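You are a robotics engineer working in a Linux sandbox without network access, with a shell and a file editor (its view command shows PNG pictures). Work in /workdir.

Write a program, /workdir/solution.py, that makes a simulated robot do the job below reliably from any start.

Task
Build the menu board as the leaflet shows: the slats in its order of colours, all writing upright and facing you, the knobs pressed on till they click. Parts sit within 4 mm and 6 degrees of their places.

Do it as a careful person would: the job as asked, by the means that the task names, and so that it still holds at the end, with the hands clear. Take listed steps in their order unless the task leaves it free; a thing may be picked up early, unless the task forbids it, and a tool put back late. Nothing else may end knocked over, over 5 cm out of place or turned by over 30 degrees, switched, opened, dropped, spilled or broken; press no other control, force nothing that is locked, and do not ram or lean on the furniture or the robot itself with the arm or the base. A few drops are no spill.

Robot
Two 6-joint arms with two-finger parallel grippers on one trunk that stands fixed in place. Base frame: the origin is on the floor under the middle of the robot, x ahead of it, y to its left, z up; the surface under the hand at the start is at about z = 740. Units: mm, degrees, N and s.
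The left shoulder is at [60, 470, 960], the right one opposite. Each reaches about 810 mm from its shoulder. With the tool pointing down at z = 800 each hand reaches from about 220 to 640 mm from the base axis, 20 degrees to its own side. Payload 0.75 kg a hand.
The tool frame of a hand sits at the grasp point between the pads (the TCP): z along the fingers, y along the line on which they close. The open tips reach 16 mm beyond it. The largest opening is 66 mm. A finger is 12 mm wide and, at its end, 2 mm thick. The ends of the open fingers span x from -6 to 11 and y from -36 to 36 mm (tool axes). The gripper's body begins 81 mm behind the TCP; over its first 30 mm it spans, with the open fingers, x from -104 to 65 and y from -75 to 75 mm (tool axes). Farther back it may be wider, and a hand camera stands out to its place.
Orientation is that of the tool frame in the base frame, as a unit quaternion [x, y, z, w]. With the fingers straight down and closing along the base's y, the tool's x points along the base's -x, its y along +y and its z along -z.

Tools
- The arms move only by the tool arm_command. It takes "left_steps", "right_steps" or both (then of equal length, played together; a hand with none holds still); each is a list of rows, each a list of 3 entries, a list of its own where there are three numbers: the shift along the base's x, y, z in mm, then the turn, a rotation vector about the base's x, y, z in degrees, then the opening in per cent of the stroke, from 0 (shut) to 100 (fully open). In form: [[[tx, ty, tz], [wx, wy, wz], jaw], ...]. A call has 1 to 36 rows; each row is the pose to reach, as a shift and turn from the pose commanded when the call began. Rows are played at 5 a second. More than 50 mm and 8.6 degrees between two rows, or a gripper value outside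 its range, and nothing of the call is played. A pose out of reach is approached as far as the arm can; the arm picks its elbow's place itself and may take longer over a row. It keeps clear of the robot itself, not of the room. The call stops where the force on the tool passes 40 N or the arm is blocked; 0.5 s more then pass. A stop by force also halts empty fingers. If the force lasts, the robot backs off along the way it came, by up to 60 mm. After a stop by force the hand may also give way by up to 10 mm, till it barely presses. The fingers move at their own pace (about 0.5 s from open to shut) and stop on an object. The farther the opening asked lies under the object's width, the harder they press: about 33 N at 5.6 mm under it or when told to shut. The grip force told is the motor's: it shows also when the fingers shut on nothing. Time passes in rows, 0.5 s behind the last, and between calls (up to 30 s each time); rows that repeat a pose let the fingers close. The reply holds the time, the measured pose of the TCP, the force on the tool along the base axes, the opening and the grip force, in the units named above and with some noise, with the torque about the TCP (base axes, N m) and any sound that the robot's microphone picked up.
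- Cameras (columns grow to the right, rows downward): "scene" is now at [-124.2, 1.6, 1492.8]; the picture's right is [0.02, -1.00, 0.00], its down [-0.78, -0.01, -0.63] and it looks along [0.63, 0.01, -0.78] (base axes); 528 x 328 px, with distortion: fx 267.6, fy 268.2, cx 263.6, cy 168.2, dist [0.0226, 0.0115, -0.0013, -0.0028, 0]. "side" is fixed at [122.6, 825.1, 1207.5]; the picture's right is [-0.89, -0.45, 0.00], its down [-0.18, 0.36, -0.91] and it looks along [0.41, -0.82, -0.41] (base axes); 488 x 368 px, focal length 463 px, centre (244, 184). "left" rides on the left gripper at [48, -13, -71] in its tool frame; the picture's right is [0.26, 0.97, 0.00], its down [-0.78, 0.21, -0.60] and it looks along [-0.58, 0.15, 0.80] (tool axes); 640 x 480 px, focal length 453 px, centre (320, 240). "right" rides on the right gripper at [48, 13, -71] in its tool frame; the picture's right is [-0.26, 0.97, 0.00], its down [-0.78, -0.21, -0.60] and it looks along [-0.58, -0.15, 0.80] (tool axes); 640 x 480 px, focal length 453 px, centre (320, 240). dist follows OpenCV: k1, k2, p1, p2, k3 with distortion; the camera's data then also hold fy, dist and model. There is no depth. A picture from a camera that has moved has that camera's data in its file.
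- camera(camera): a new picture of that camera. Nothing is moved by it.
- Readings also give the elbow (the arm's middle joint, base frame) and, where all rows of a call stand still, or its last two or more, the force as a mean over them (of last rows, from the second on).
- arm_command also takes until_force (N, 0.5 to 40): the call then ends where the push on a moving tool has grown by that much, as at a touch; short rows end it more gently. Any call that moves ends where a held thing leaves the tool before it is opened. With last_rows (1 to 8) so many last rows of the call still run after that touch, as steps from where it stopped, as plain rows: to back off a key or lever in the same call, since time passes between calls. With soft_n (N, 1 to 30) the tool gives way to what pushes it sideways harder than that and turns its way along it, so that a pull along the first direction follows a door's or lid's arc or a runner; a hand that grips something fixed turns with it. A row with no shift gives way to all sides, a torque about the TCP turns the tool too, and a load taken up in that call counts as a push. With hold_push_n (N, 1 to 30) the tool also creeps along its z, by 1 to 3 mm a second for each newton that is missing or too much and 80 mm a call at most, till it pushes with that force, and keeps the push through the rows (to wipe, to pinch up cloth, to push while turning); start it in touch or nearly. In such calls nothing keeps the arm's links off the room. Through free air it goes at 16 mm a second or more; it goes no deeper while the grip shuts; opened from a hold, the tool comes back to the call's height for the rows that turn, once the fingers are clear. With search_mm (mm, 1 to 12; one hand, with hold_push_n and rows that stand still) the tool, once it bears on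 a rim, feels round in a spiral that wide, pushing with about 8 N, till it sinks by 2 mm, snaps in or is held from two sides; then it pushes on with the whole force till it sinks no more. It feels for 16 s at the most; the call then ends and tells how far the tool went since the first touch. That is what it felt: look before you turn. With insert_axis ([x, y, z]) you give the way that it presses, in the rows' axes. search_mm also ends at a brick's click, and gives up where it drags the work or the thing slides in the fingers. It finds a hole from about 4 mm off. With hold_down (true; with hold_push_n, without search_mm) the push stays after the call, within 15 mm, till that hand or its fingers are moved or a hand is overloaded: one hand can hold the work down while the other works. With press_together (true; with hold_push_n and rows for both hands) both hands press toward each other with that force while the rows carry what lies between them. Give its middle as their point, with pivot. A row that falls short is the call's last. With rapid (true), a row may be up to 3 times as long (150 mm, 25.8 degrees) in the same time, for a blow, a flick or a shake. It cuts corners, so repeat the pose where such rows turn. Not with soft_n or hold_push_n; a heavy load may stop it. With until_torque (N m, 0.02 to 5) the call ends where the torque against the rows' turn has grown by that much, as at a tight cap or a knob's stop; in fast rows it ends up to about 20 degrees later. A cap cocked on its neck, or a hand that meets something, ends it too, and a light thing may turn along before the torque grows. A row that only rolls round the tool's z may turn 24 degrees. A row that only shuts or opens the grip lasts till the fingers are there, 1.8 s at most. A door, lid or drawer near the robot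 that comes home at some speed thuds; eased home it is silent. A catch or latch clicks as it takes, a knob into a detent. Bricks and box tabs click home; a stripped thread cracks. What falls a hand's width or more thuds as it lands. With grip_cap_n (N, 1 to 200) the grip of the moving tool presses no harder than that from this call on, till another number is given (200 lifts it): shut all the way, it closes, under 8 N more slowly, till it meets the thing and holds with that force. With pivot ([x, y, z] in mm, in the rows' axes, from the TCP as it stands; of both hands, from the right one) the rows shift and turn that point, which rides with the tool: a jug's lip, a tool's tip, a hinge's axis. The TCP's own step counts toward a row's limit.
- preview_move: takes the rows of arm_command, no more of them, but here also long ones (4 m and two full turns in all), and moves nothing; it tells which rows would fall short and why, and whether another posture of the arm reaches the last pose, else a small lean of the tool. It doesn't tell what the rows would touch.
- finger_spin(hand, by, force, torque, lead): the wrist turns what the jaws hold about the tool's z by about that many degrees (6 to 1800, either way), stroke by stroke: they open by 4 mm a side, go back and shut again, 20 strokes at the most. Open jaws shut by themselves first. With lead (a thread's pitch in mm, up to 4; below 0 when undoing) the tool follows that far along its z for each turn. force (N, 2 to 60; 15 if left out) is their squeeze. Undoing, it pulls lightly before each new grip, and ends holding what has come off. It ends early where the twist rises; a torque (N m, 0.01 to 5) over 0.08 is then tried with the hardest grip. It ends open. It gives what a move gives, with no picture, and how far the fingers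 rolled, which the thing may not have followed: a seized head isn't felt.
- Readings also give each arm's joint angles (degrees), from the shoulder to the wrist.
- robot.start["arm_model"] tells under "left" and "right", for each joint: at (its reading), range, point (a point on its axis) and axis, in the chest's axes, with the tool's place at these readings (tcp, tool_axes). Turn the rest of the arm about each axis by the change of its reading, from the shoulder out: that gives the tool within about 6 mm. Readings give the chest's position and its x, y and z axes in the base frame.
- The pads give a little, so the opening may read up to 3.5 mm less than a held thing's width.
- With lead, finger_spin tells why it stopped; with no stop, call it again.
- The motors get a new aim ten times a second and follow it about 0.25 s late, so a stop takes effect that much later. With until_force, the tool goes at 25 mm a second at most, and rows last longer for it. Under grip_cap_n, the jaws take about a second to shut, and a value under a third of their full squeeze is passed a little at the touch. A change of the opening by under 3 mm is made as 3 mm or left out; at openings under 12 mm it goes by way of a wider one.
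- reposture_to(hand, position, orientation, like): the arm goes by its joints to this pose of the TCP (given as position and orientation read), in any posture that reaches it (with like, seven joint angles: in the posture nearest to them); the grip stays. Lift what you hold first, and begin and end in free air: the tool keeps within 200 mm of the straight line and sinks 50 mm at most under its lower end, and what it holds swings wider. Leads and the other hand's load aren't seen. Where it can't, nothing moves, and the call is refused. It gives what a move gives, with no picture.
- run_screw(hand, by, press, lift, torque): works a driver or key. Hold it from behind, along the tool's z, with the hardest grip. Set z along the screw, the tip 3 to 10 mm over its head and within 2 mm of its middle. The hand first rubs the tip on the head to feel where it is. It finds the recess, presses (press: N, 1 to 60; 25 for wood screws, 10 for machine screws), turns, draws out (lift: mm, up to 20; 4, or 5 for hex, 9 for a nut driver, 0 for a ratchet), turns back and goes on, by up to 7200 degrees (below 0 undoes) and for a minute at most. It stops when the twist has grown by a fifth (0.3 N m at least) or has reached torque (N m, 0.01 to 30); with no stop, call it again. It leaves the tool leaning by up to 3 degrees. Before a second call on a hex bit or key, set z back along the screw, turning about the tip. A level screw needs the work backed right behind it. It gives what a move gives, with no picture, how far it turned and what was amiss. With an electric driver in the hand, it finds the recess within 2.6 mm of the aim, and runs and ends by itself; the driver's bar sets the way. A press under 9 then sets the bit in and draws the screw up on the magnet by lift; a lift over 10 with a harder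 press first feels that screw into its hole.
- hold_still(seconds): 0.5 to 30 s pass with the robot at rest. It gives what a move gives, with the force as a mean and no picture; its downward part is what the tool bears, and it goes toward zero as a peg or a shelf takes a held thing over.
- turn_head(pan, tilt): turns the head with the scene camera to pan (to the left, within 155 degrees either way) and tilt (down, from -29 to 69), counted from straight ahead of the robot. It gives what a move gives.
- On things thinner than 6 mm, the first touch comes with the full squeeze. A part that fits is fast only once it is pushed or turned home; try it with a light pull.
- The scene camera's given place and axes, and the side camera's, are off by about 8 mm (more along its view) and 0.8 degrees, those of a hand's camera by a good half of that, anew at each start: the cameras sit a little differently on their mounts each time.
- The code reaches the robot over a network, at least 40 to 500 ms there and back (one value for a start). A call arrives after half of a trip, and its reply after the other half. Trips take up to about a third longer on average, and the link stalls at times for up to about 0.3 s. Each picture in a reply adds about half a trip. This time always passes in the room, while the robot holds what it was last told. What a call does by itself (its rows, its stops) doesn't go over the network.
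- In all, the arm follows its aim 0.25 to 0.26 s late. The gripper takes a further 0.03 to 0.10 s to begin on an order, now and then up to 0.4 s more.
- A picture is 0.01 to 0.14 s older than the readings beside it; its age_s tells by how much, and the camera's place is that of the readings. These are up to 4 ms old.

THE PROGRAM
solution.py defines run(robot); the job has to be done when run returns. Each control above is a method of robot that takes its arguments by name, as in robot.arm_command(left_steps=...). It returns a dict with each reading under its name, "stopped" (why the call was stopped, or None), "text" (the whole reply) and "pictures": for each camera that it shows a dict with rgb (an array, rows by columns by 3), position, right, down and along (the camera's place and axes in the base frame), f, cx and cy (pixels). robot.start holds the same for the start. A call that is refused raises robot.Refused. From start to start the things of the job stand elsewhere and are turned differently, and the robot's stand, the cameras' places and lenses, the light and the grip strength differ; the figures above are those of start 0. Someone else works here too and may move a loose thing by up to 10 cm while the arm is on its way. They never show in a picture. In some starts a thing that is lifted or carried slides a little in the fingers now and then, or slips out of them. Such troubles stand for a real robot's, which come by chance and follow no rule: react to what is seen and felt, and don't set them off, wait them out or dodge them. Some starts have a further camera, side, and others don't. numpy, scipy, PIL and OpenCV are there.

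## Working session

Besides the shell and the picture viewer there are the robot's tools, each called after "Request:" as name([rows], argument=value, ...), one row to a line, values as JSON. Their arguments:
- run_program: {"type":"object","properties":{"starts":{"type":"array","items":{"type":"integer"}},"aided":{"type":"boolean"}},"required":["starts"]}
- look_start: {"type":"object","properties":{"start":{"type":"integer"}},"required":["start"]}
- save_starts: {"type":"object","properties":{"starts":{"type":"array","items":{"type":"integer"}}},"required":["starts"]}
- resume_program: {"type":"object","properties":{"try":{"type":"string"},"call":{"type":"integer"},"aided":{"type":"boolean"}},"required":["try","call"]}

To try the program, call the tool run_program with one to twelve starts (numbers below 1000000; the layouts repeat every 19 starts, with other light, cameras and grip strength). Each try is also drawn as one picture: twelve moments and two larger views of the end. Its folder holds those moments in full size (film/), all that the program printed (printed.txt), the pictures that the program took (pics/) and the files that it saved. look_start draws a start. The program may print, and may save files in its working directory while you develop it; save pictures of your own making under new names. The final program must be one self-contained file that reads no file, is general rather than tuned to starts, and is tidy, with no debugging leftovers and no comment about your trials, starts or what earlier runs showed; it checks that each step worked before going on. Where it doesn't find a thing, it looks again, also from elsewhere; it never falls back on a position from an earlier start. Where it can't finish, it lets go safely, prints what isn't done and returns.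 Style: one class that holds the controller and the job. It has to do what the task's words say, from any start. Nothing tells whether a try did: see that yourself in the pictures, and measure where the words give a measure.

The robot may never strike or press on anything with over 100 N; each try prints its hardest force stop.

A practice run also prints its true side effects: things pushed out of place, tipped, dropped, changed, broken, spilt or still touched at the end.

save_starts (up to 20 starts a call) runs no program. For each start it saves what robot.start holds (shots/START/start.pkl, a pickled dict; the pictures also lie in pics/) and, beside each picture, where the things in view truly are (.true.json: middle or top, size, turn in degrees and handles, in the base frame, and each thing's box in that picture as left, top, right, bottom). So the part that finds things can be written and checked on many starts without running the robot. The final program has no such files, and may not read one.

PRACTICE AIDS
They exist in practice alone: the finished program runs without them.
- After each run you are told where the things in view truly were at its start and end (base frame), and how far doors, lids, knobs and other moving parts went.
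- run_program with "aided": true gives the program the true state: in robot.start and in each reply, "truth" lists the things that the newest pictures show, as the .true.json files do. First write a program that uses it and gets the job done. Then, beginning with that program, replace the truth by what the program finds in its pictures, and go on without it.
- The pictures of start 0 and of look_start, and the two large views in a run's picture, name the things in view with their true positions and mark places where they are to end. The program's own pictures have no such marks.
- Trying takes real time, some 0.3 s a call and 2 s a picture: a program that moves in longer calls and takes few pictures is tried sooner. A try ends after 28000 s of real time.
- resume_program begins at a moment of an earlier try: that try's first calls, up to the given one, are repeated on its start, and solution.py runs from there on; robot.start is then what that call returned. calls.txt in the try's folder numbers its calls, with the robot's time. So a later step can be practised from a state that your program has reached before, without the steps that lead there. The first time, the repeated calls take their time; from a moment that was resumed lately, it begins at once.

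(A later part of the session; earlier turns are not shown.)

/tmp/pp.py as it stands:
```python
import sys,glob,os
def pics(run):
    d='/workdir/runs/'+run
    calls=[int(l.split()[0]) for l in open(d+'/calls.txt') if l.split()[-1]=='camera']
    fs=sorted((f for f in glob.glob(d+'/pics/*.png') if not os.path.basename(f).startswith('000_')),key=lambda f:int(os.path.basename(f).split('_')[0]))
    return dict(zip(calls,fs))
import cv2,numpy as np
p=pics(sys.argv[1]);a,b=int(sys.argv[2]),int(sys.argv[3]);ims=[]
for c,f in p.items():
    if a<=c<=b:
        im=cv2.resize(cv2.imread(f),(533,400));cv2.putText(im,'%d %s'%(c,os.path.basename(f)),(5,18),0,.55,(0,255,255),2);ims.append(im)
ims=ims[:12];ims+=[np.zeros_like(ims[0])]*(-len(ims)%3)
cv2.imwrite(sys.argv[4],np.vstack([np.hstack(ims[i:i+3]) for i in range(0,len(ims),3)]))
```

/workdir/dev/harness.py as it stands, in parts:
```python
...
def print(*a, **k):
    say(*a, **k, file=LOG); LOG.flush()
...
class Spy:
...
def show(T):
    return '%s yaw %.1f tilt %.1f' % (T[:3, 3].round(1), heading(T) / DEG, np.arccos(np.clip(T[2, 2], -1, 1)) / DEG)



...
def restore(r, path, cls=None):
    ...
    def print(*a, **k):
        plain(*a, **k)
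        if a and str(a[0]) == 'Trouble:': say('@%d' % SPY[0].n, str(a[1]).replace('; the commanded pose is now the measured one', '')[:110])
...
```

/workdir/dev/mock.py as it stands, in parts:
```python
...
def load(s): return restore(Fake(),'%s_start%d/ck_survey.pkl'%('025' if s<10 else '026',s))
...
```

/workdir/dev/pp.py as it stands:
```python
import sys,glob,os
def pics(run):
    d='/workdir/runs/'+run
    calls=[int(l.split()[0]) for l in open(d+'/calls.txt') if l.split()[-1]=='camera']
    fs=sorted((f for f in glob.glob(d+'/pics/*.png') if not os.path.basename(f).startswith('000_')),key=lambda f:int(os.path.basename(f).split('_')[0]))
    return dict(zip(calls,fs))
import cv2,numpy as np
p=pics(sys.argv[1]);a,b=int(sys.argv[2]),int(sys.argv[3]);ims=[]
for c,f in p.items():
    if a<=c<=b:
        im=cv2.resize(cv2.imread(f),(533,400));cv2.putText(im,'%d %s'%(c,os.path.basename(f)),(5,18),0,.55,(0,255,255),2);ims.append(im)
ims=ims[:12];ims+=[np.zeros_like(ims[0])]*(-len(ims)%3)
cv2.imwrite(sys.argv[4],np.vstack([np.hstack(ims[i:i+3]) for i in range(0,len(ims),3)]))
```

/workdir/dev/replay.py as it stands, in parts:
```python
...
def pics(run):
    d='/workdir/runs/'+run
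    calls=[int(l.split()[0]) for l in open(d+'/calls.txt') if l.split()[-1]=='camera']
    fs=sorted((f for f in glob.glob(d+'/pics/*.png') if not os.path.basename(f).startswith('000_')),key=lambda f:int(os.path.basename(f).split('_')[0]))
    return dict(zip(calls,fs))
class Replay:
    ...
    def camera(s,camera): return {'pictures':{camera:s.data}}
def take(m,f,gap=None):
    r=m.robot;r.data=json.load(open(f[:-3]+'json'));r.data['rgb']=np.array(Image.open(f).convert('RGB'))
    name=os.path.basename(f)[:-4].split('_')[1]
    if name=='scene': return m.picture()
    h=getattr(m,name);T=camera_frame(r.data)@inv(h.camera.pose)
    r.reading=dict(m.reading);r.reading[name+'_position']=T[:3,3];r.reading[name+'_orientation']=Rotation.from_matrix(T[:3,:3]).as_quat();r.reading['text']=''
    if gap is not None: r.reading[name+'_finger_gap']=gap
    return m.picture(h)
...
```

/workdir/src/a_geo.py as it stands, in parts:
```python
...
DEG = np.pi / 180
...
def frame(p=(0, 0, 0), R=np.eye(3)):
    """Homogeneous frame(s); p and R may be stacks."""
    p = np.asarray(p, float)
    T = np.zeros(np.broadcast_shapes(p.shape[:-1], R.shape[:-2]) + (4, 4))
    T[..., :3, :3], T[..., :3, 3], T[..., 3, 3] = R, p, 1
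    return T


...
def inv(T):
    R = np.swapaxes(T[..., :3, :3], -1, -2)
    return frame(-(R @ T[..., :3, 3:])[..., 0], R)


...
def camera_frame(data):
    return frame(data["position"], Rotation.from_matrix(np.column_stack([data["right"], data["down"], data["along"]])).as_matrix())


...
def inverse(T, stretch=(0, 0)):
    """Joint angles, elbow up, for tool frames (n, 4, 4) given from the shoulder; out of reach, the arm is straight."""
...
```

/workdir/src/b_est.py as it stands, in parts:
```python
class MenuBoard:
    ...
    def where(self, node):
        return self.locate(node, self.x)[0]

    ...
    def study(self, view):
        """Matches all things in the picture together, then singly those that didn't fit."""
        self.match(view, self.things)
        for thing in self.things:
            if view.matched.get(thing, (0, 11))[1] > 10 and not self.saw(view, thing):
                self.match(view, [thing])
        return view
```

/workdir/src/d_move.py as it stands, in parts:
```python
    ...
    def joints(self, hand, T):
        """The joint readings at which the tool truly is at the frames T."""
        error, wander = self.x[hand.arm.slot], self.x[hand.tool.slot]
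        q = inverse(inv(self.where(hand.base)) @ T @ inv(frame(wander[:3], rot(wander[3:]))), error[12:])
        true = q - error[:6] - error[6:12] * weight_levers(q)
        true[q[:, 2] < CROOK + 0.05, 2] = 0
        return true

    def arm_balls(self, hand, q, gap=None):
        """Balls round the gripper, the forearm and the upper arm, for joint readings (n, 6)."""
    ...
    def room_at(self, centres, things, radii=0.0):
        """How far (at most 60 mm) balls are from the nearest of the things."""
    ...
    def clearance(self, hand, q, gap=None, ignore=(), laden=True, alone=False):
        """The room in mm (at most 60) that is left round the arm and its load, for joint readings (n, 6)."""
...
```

View /tmp/a.png

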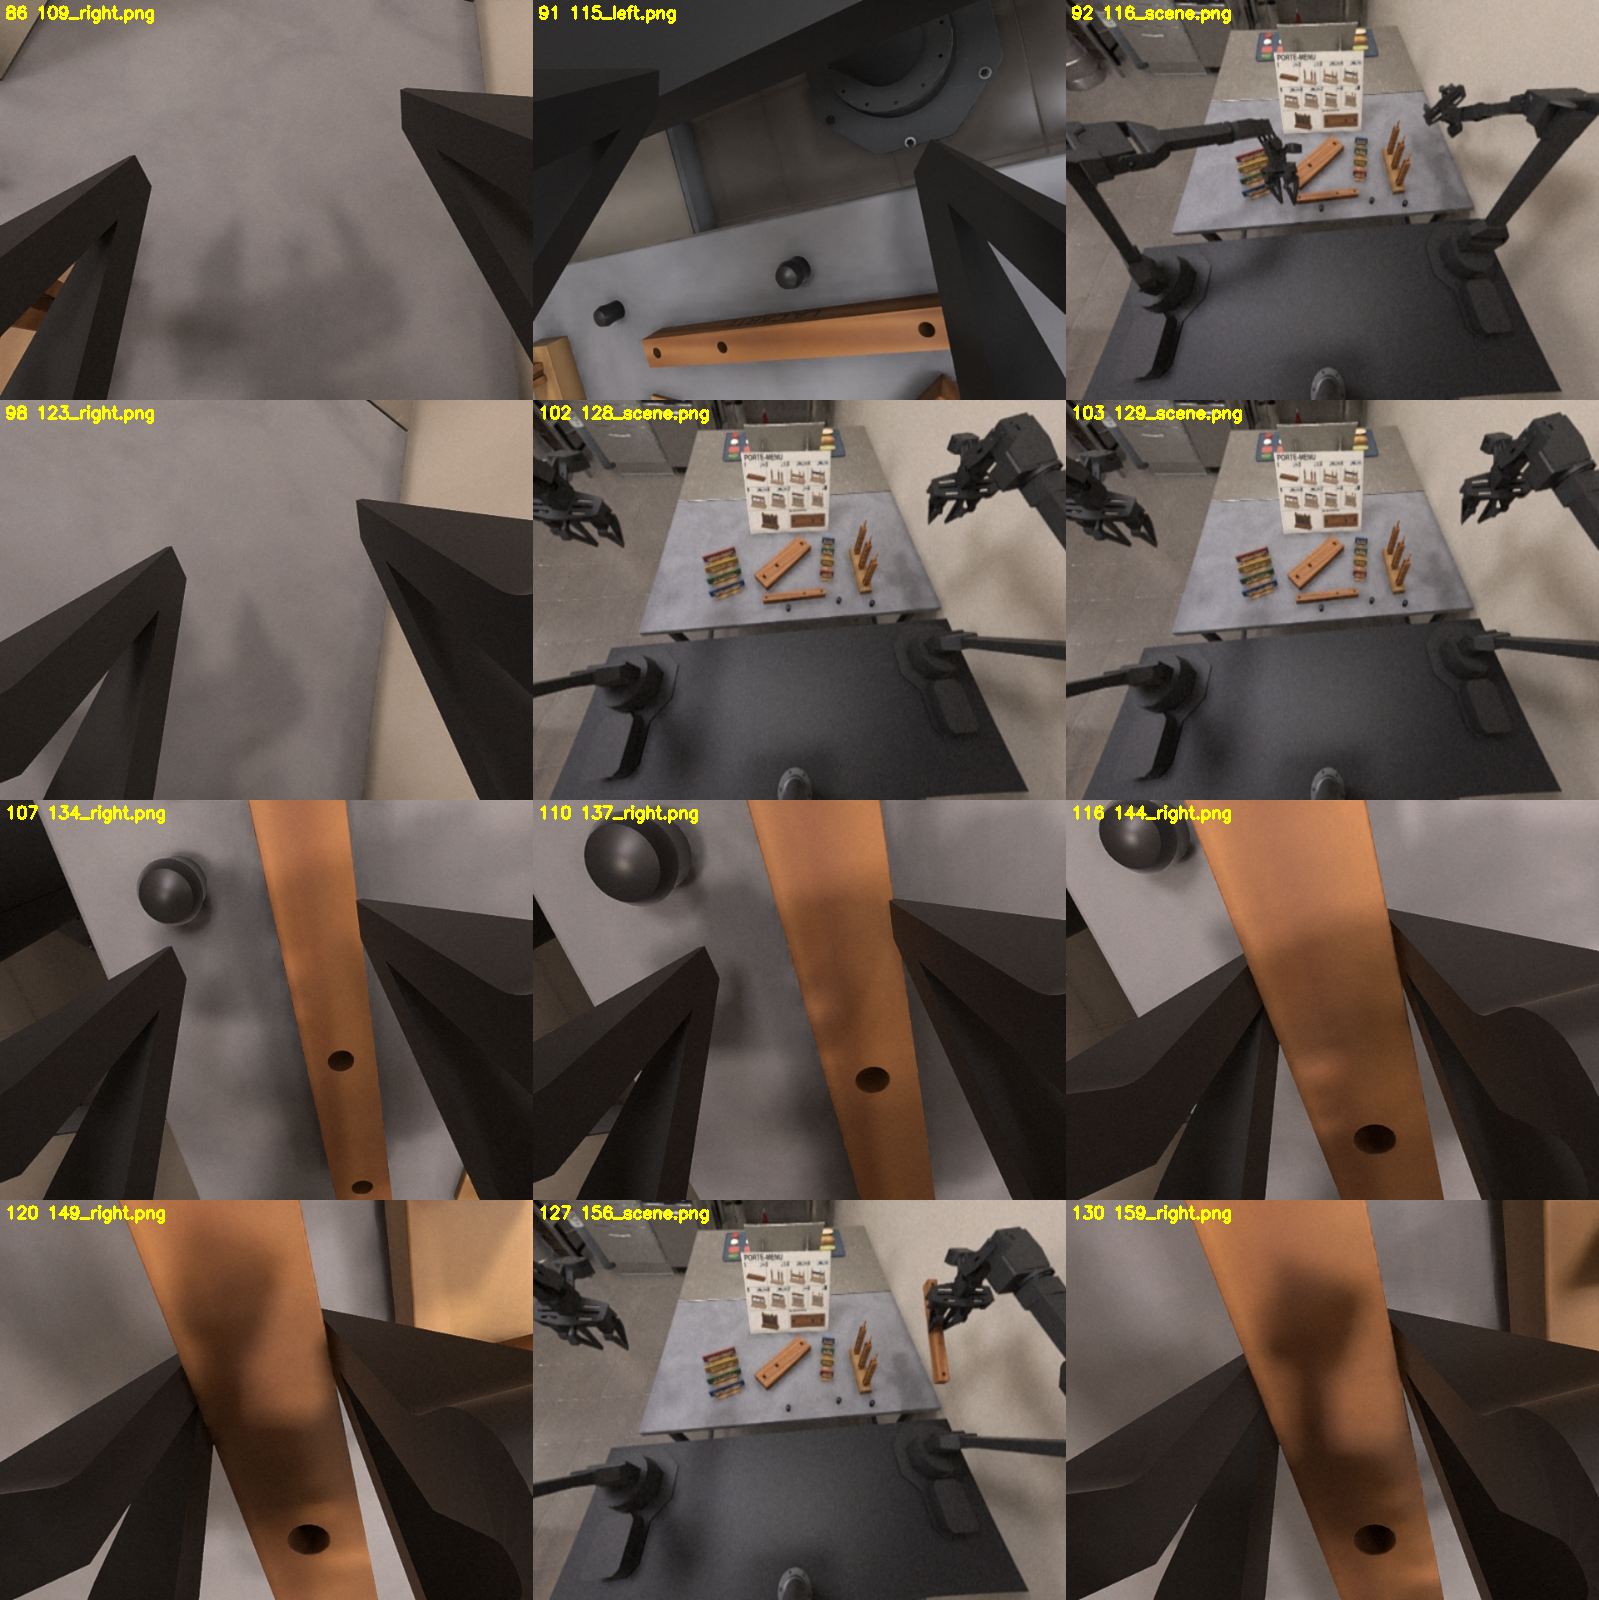

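```bash
cd /workdir/dev; cat > /tmp/t.py <<'E'
exec(open('/workdir/dev/replay.py').read())
r=Replay();m=restore(r,'040_start61/ck_0092.pkl') if os.path.exists('/workdir/runs/040_start61/ck_0092.pkl') else None
p=pics('039_start61')
h=m.right
for c,f in p.items():
    if 'right' in f and c<140:
        d=json.load(open(f[:-3]+'json'));T=camera_frame(d)@inv(h.camera.pose)
        print(c,show(T),inverse(inv(h.shoulder)@T[None])[0]/DEG)
E
ls ../runs/040_start61/ck* | head -3; python3 /tmp/t.py; sed -n 70,86p ../runs/039_start61/calls.txt
```

```text
../runs/040_start61/ck_0000.pkl
../runs/040_start61/ck_0092.pkl
../runs/040_start61/ck_0116.pkl
6 [ 463.2 -335.3  998. ] yaw 180.0 tilt 177.1 [18.56 15.41 81.4  -0.19 86.12 18.55]
32 [ 441.1 -379.6 1022.9] yaw 117.0 tilt 155.0 [ 0.93  3.86 95.97 25.42 79.11 61.71]
35 [ 490.3 -274.4 1005.8] yaw -60.9 tilt 162.5 [ 30.34  15.34  81.73 -14.74  72.97 -86.99]
38 [ 413.  -128.8  921.6] yaw -136.8 tilt 137.7 [ 29.77  41.72  62.68  37.47  95.89 -12.13]
41 [ 362.2 -266.7  859.7] yaw 16.3 tilt 108.1 [ 64.31  32.14 117.97 -69.07  81.02 -54.02]
44 [ 400.9 -230.   864.4] yaw 91.6 tilt 114.8 [  45.54   16.56  143.53 -149.28   47.47  -60.93]
48 [ 322.9 -164.9  848.9] yaw 80.4 tilt 105.7 [ 33.18  26.93 145.21 143.01  67.96   1.66]
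51 [ 253.3 -457.5  829.6] yaw 125.1 tilt 158.5 [  9.72   4.26 138.6   -6.88  58.11  68.67]
54 [ 297.4 -470.2  935.8] yaw -108.2 tilt 160.6 [  3.99  -4.67 122.36  -4.88  81.13 -64.69]
57 [ 597.2 -426.9  936.8] yaw 1.0 tilt 138.8 [   6.45   16.85  101.51  -14.03   21.28 -162.79]
60 [ 292.1 -239.6  909.2] yaw -148.6 tilt 129.0 [ 25.92  24.4  100.9   32.13  95.82  -1.38]
63 [ 143.6 -357.3  890.7] yaw -103.6 tilt 131.8 [ 82.53   1.49 139.88 -20.12  83.87   7.03]
75 [ 191.  -444.1  929.6] yaw 178.2 tilt 163.1 [-11.96 -36.15 149.05  15.78  75.11 -14.7 ]
83 [ 565.8 -454.9  935.5] yaw 58.4 tilt 127.7 [ -2.79  10.91 117.28  88.14  11.44  49.98]
86 [ 559.  -451.7  944.9] yaw 50.5 tilt 121.7 [  1.75   8.53 122.71 174.84   9.56 -25.45]
98 [ 573.4 -493.7  914.2] yaw 66.2 tilt 121.3 [ -3.02  14.94 121.13 176.12  14.75 -49.1 ]
107 [341.5 -15.8 817.7] yaw 97.9 tilt 169.9 [ 56.89  39.23  78.56   4.41  52.85 136.95]
110 [347.5 -32.2 785.3] yaw 96.1 tilt 171.0 [ 55.19  41.4   81.42   5.22  49.19 136.16]
116 [362.8 -40.8 814.7] yaw 95.6 tilt 170.6 [ 53.85  38.1   81.28   3.18  51.58 136.74]
120 [ 496.1 -435.2  820.5] yaw -175.5 tilt 177.3 [ 4.28 29.62 95.13  0.71 57.93 -0.56]
130 [ 476.9 -439.4  783.6] yaw -175.9 tilt 172.3 [ 4.41 33.72 96.69 -0.51 57.28  0.55]
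136 [ 483.6 -437.5  790.3] yaw -173.7 tilt 173.4 [ 4.6  33.32 95.69 -0.54 57.62 -1.43]
70 173.5 s hold_still
71 173.7 s camera
72 179.1 s arm_command
73 181.6 s arm_command
74 182.8 s hold_still
75 182.9 s camera
76 185.5 s arm_command
77 191.3 s arm_command
78 192.5 s hold_still
79 192.6 s camera
80 198.6 s arm_command
81 204.0 s arm_command
82 205.2 s hold_still
83 205.3 s camera
84 207.5 s arm_command
85 208.7 s hold_still
86 208.9 s camera
```

```bash
cd /workdir; python3 dev/pp.py 040_start64 10 52 /tmp/a.png; grep -rh "short\|reach" runs/03*/log.txt runs/040*/log.txt | cut -c1-200 | sed 's/[0-9]\+/N/g' | sort | uniq -c | sort -rn | head; python3 -c "
import pickle;s=pickle.load(open('/workdir/shots/0/start.pkl','rb'));print(s['arm_model']['left']['range']);print(s['text'][:1500])"
```

```text
      1    [N arm_command] right hand out of reach, approached as far as the arm can: row N (row N: the arm would meet the robot's body; short by N.N mm and N.N degrees)
      1    [N arm_command] left hand out of reach, approached as far as the arm can: row N (row N: the arm would meet the robot's body; short by N.N mm and N.N degrees)
[[-175.0, 175.0], [-104.0, 70.0], [0.0, 0.0], [2.0, 178.0], [-175.0, 175.0], [-105.0, 126.0], [-175.0, 175.0]]
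t: 0.0
left_position: [347.6, 61.5, 1019.9]
left_orientation: [0.003, 1.0, 0.01, -0.007]
left_ft_force: [0.2, -1.0, 0.1]
left_wrist_torque: [0.05, -0.02, 0.02]
left_finger_gap: 65.9
left_grasp_force: 0.0
left_joint angles: [54.8, 31.2, 0.0, 52.3, 0.1, 97.9, 54.5]
left_elbow: [179.2, 301.0, 1186.1]
right_position: [400.4, -274.2, 1003.7]
right_orientation: [-0.002, 1.0, -0.005, -0.01]
right_ft_force: [-0.2, 0.1, -0.6]
right_wrist_torque: [0.03, -0.03, 0.0]
right_finger_gap: 65.9
right_grasp_force: 0.0
right_joint angles: [29.9, 8.0, 0.0, 90.7, 0.0, 82.6, 29.7]
right_elbow: [146.8, -420.0, 1249.0]
chest position: [0.3, 0.2, 960.0]
chest axes: [[1.0, -0.0002, 0.0], [0.0002, 1.0, 0.0], [0.0, 0.0, 1.0]]
head pan, tilt: [1.0, 50.9]
```

View /tmp/a.png

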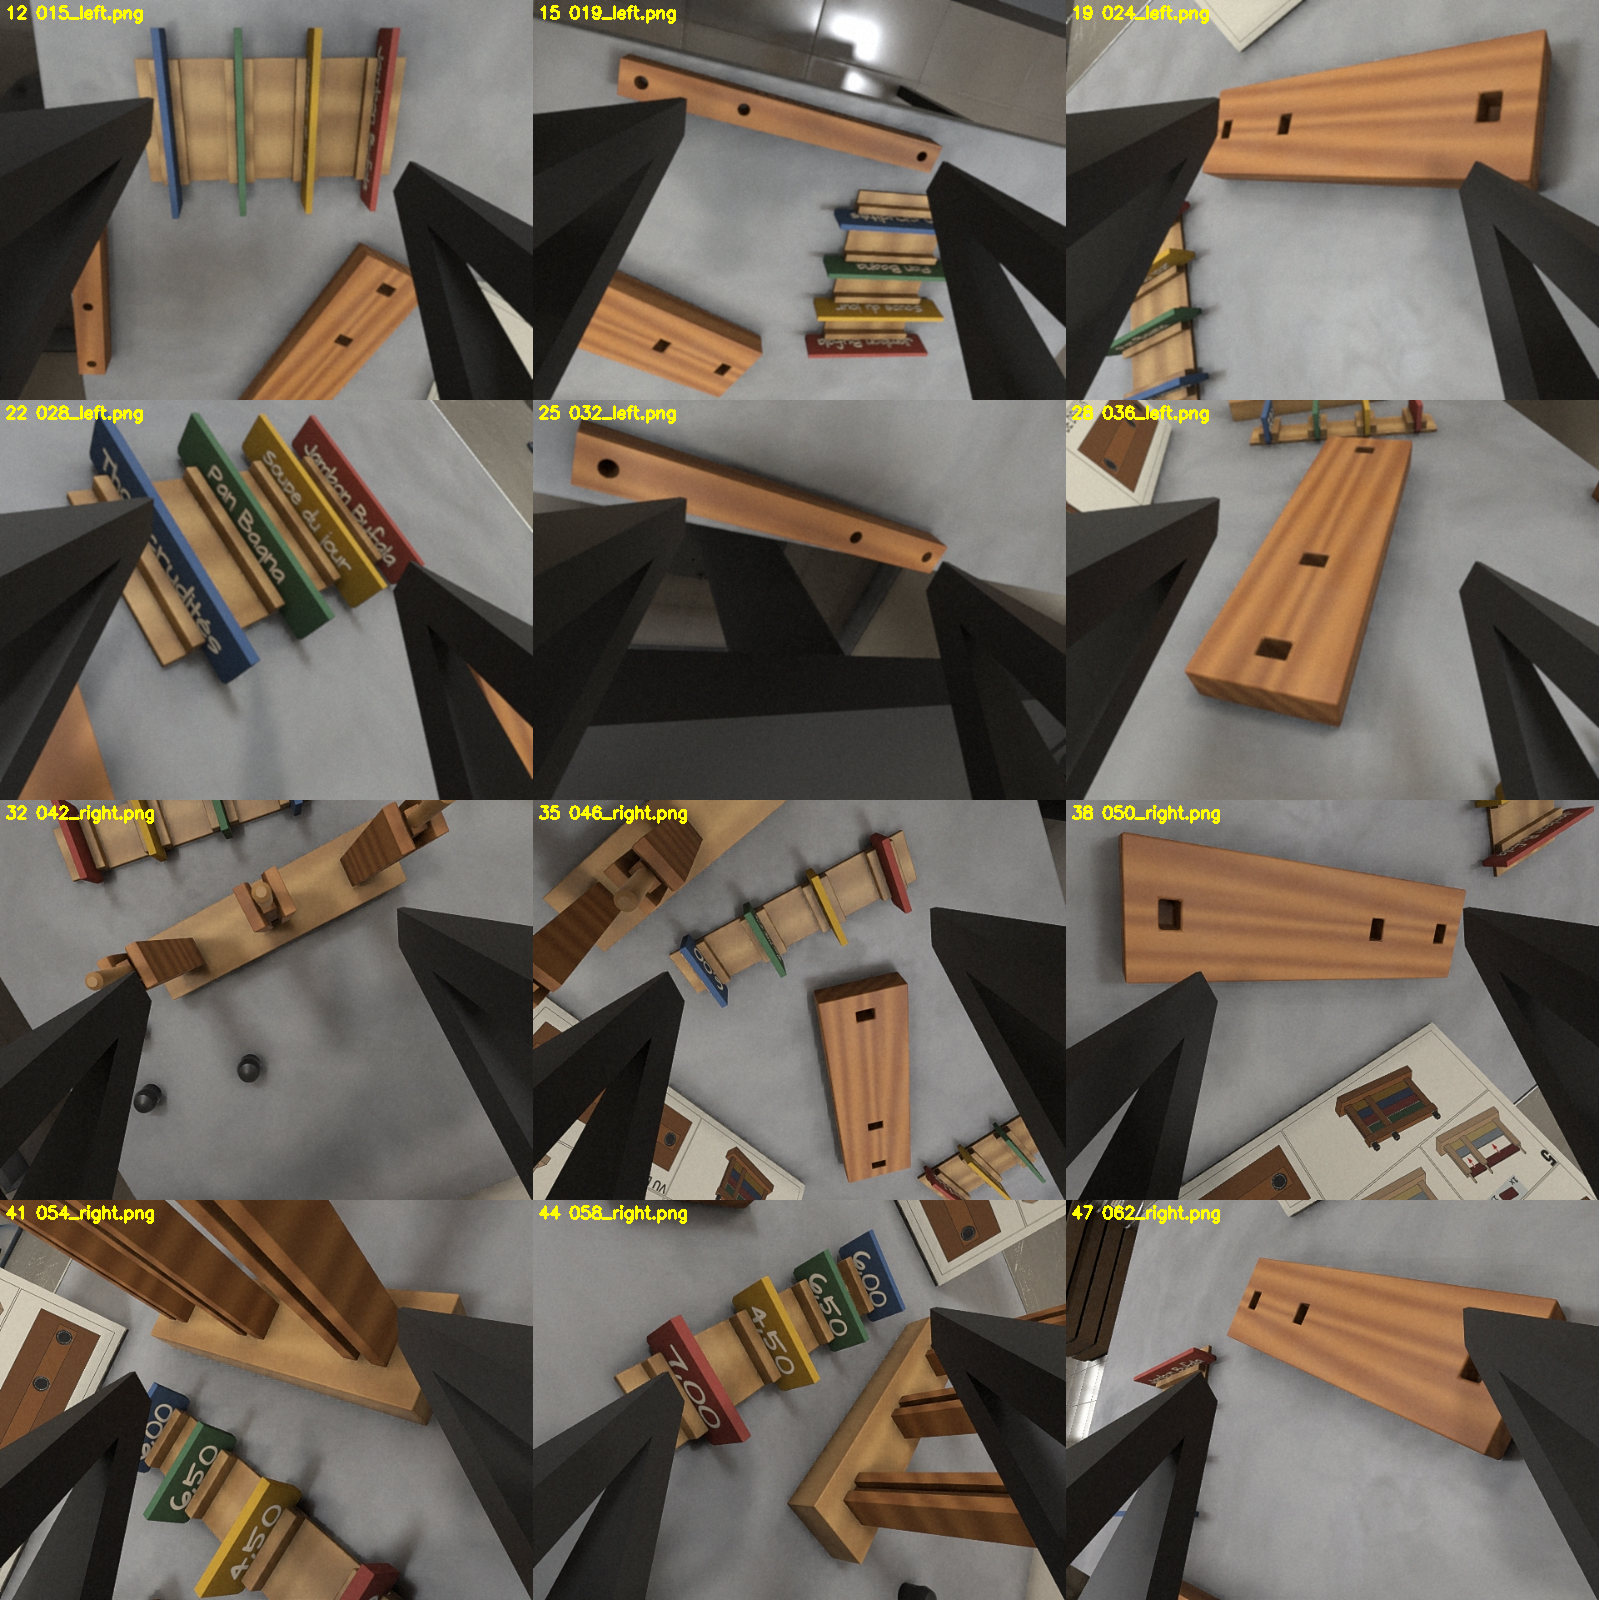

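```bash
cd /workdir/dev; cat > /tmp/t.py <<'E'
exec(open('/workdir/dev/replay.py').read())
r=Replay();m=restore(r,'040_start61/ck_0092.pkl')
p=pics('039_start61');h=m.right
for c,f in p.items():
    if 'right' in f and 100<c<140:
        v=take(m,f,28);m.study(v)
        T=m.where(h.tool)
        print(c,show(T),'clear',m.clearance(h,h.q[None],ignore=[m.rail],alone=True),[(t.kind,int(a),int(b)) for t,(a,b,_) in v.matched.items() if b>10])
        if c==120:
            for dz in range(0,70,10):
                q=m.joints(h,(frame(-dz*Z)@T)[None]);print('   ',dz,m.clearance(h,q,ignore=[m.rail],alone=True), m.room_at(m.arm_balls(h,q)[0][:,:3],m.posts,m.arm_balls(h,q)[0][:,3]).min())
E
python3 /tmp/t.py; sed -n 130,140p ../runs/039_start61/calls.txt; grep -h "out of reach" ../runs/0*/log.txt | cut -c1-330 | tail -8
```

```text
107 [343.4 -18.6 817.7] yaw 94.1 tilt 171.0 clear [34.96] [('rail', 162, 162), ('knob', 32, 40)]
110 [349.2 -35.2 785.7] yaw 92.2 tilt 171.9 clear [15.55] [('rail', 155, 157), ('knob', 41, 60)]
116 [364.6 -43.2 814.8] yaw 91.8 tilt 171.6 clear [46.46] [('rail', 0, 242), ('knob', 29, 36)]
120 [ 496.8 -435.6  822.6] yaw -179.2 tilt 176.3 clear [4.52] [('post rack', 27, 27)]
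    0 [4.52] 4.522623469254015
    10 [3.43] 3.4341885919785042
    20 [3.44] 3.4404059512047773
    30 [3.45] 3.446630903466115
    40 [3.45] 3.4528635127474203
    50 [3.46] 3.45910383525478
    60 [3.47] 3.465351919038234
130 [ 477.7 -440.1  785.7] yaw -179.6 tilt 171.4 clear [-6.65] [('post rack', 25, 25)]
136 [ 484.4 -438.4  792.3] yaw -177.4 tilt 172.4 clear [-5.01] [('post rack', 22, 25)]
130 335.7 s camera
131 337.6 s arm_command
132 338.9 s arm_command
133 340.6 s arm_command
134 342.1 s arm_command
135 343.2 s hold_still
136 343.4 s camera
137 343.8 s camera
138 367.0 s arm_command
139 375.7 s arm_command
140 376.9 s hold_still
   [4 arm_command] left hand out of reach, approached as far as the arm can: row 1 (row 1: the arm is stretched; short by 38.0 mm and 0.0 degrees)
   [6 arm_command] left hand out of reach, approached as far as the arm can: row 1 (row 1: the arm is stretched; short by 36.0 mm and 0.0 degrees)
   [8 arm_command] left hand out of reach, approached as far as the arm can: row 1 (row 1: the arm is stretched; short by 38.0 mm and 0.0 degrees)
   [10 arm_command] left hand out of reach, approached as far as the arm can: row 1 (row 1: the arm is stretched; short by 38.0 mm and 0.0 degrees)
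   [12 arm_command] left hand out of reach, approached as far as the arm can: row 1 (row 1: the arm is stretched; short by 35.0 mm and 0.0 degrees)
   [14 arm_command] left hand out of reach, approached as far as the arm can: row 1 (row 1: the arm is stretched; short by 39.0 mm and 0.0 degrees)
   [765 arm_command] right hand out of reach, approached as far as the arm can: row 1 (row 1: the arm would meet the robot's body; short by 11.0 mm and 0.0 degrees)
   [527 arm_command] left hand out of reach, approached as far as the arm can: row 2 (row 2: the arm would meet the robot's body; short by 6.0 mm and 1.0 degrees)
```

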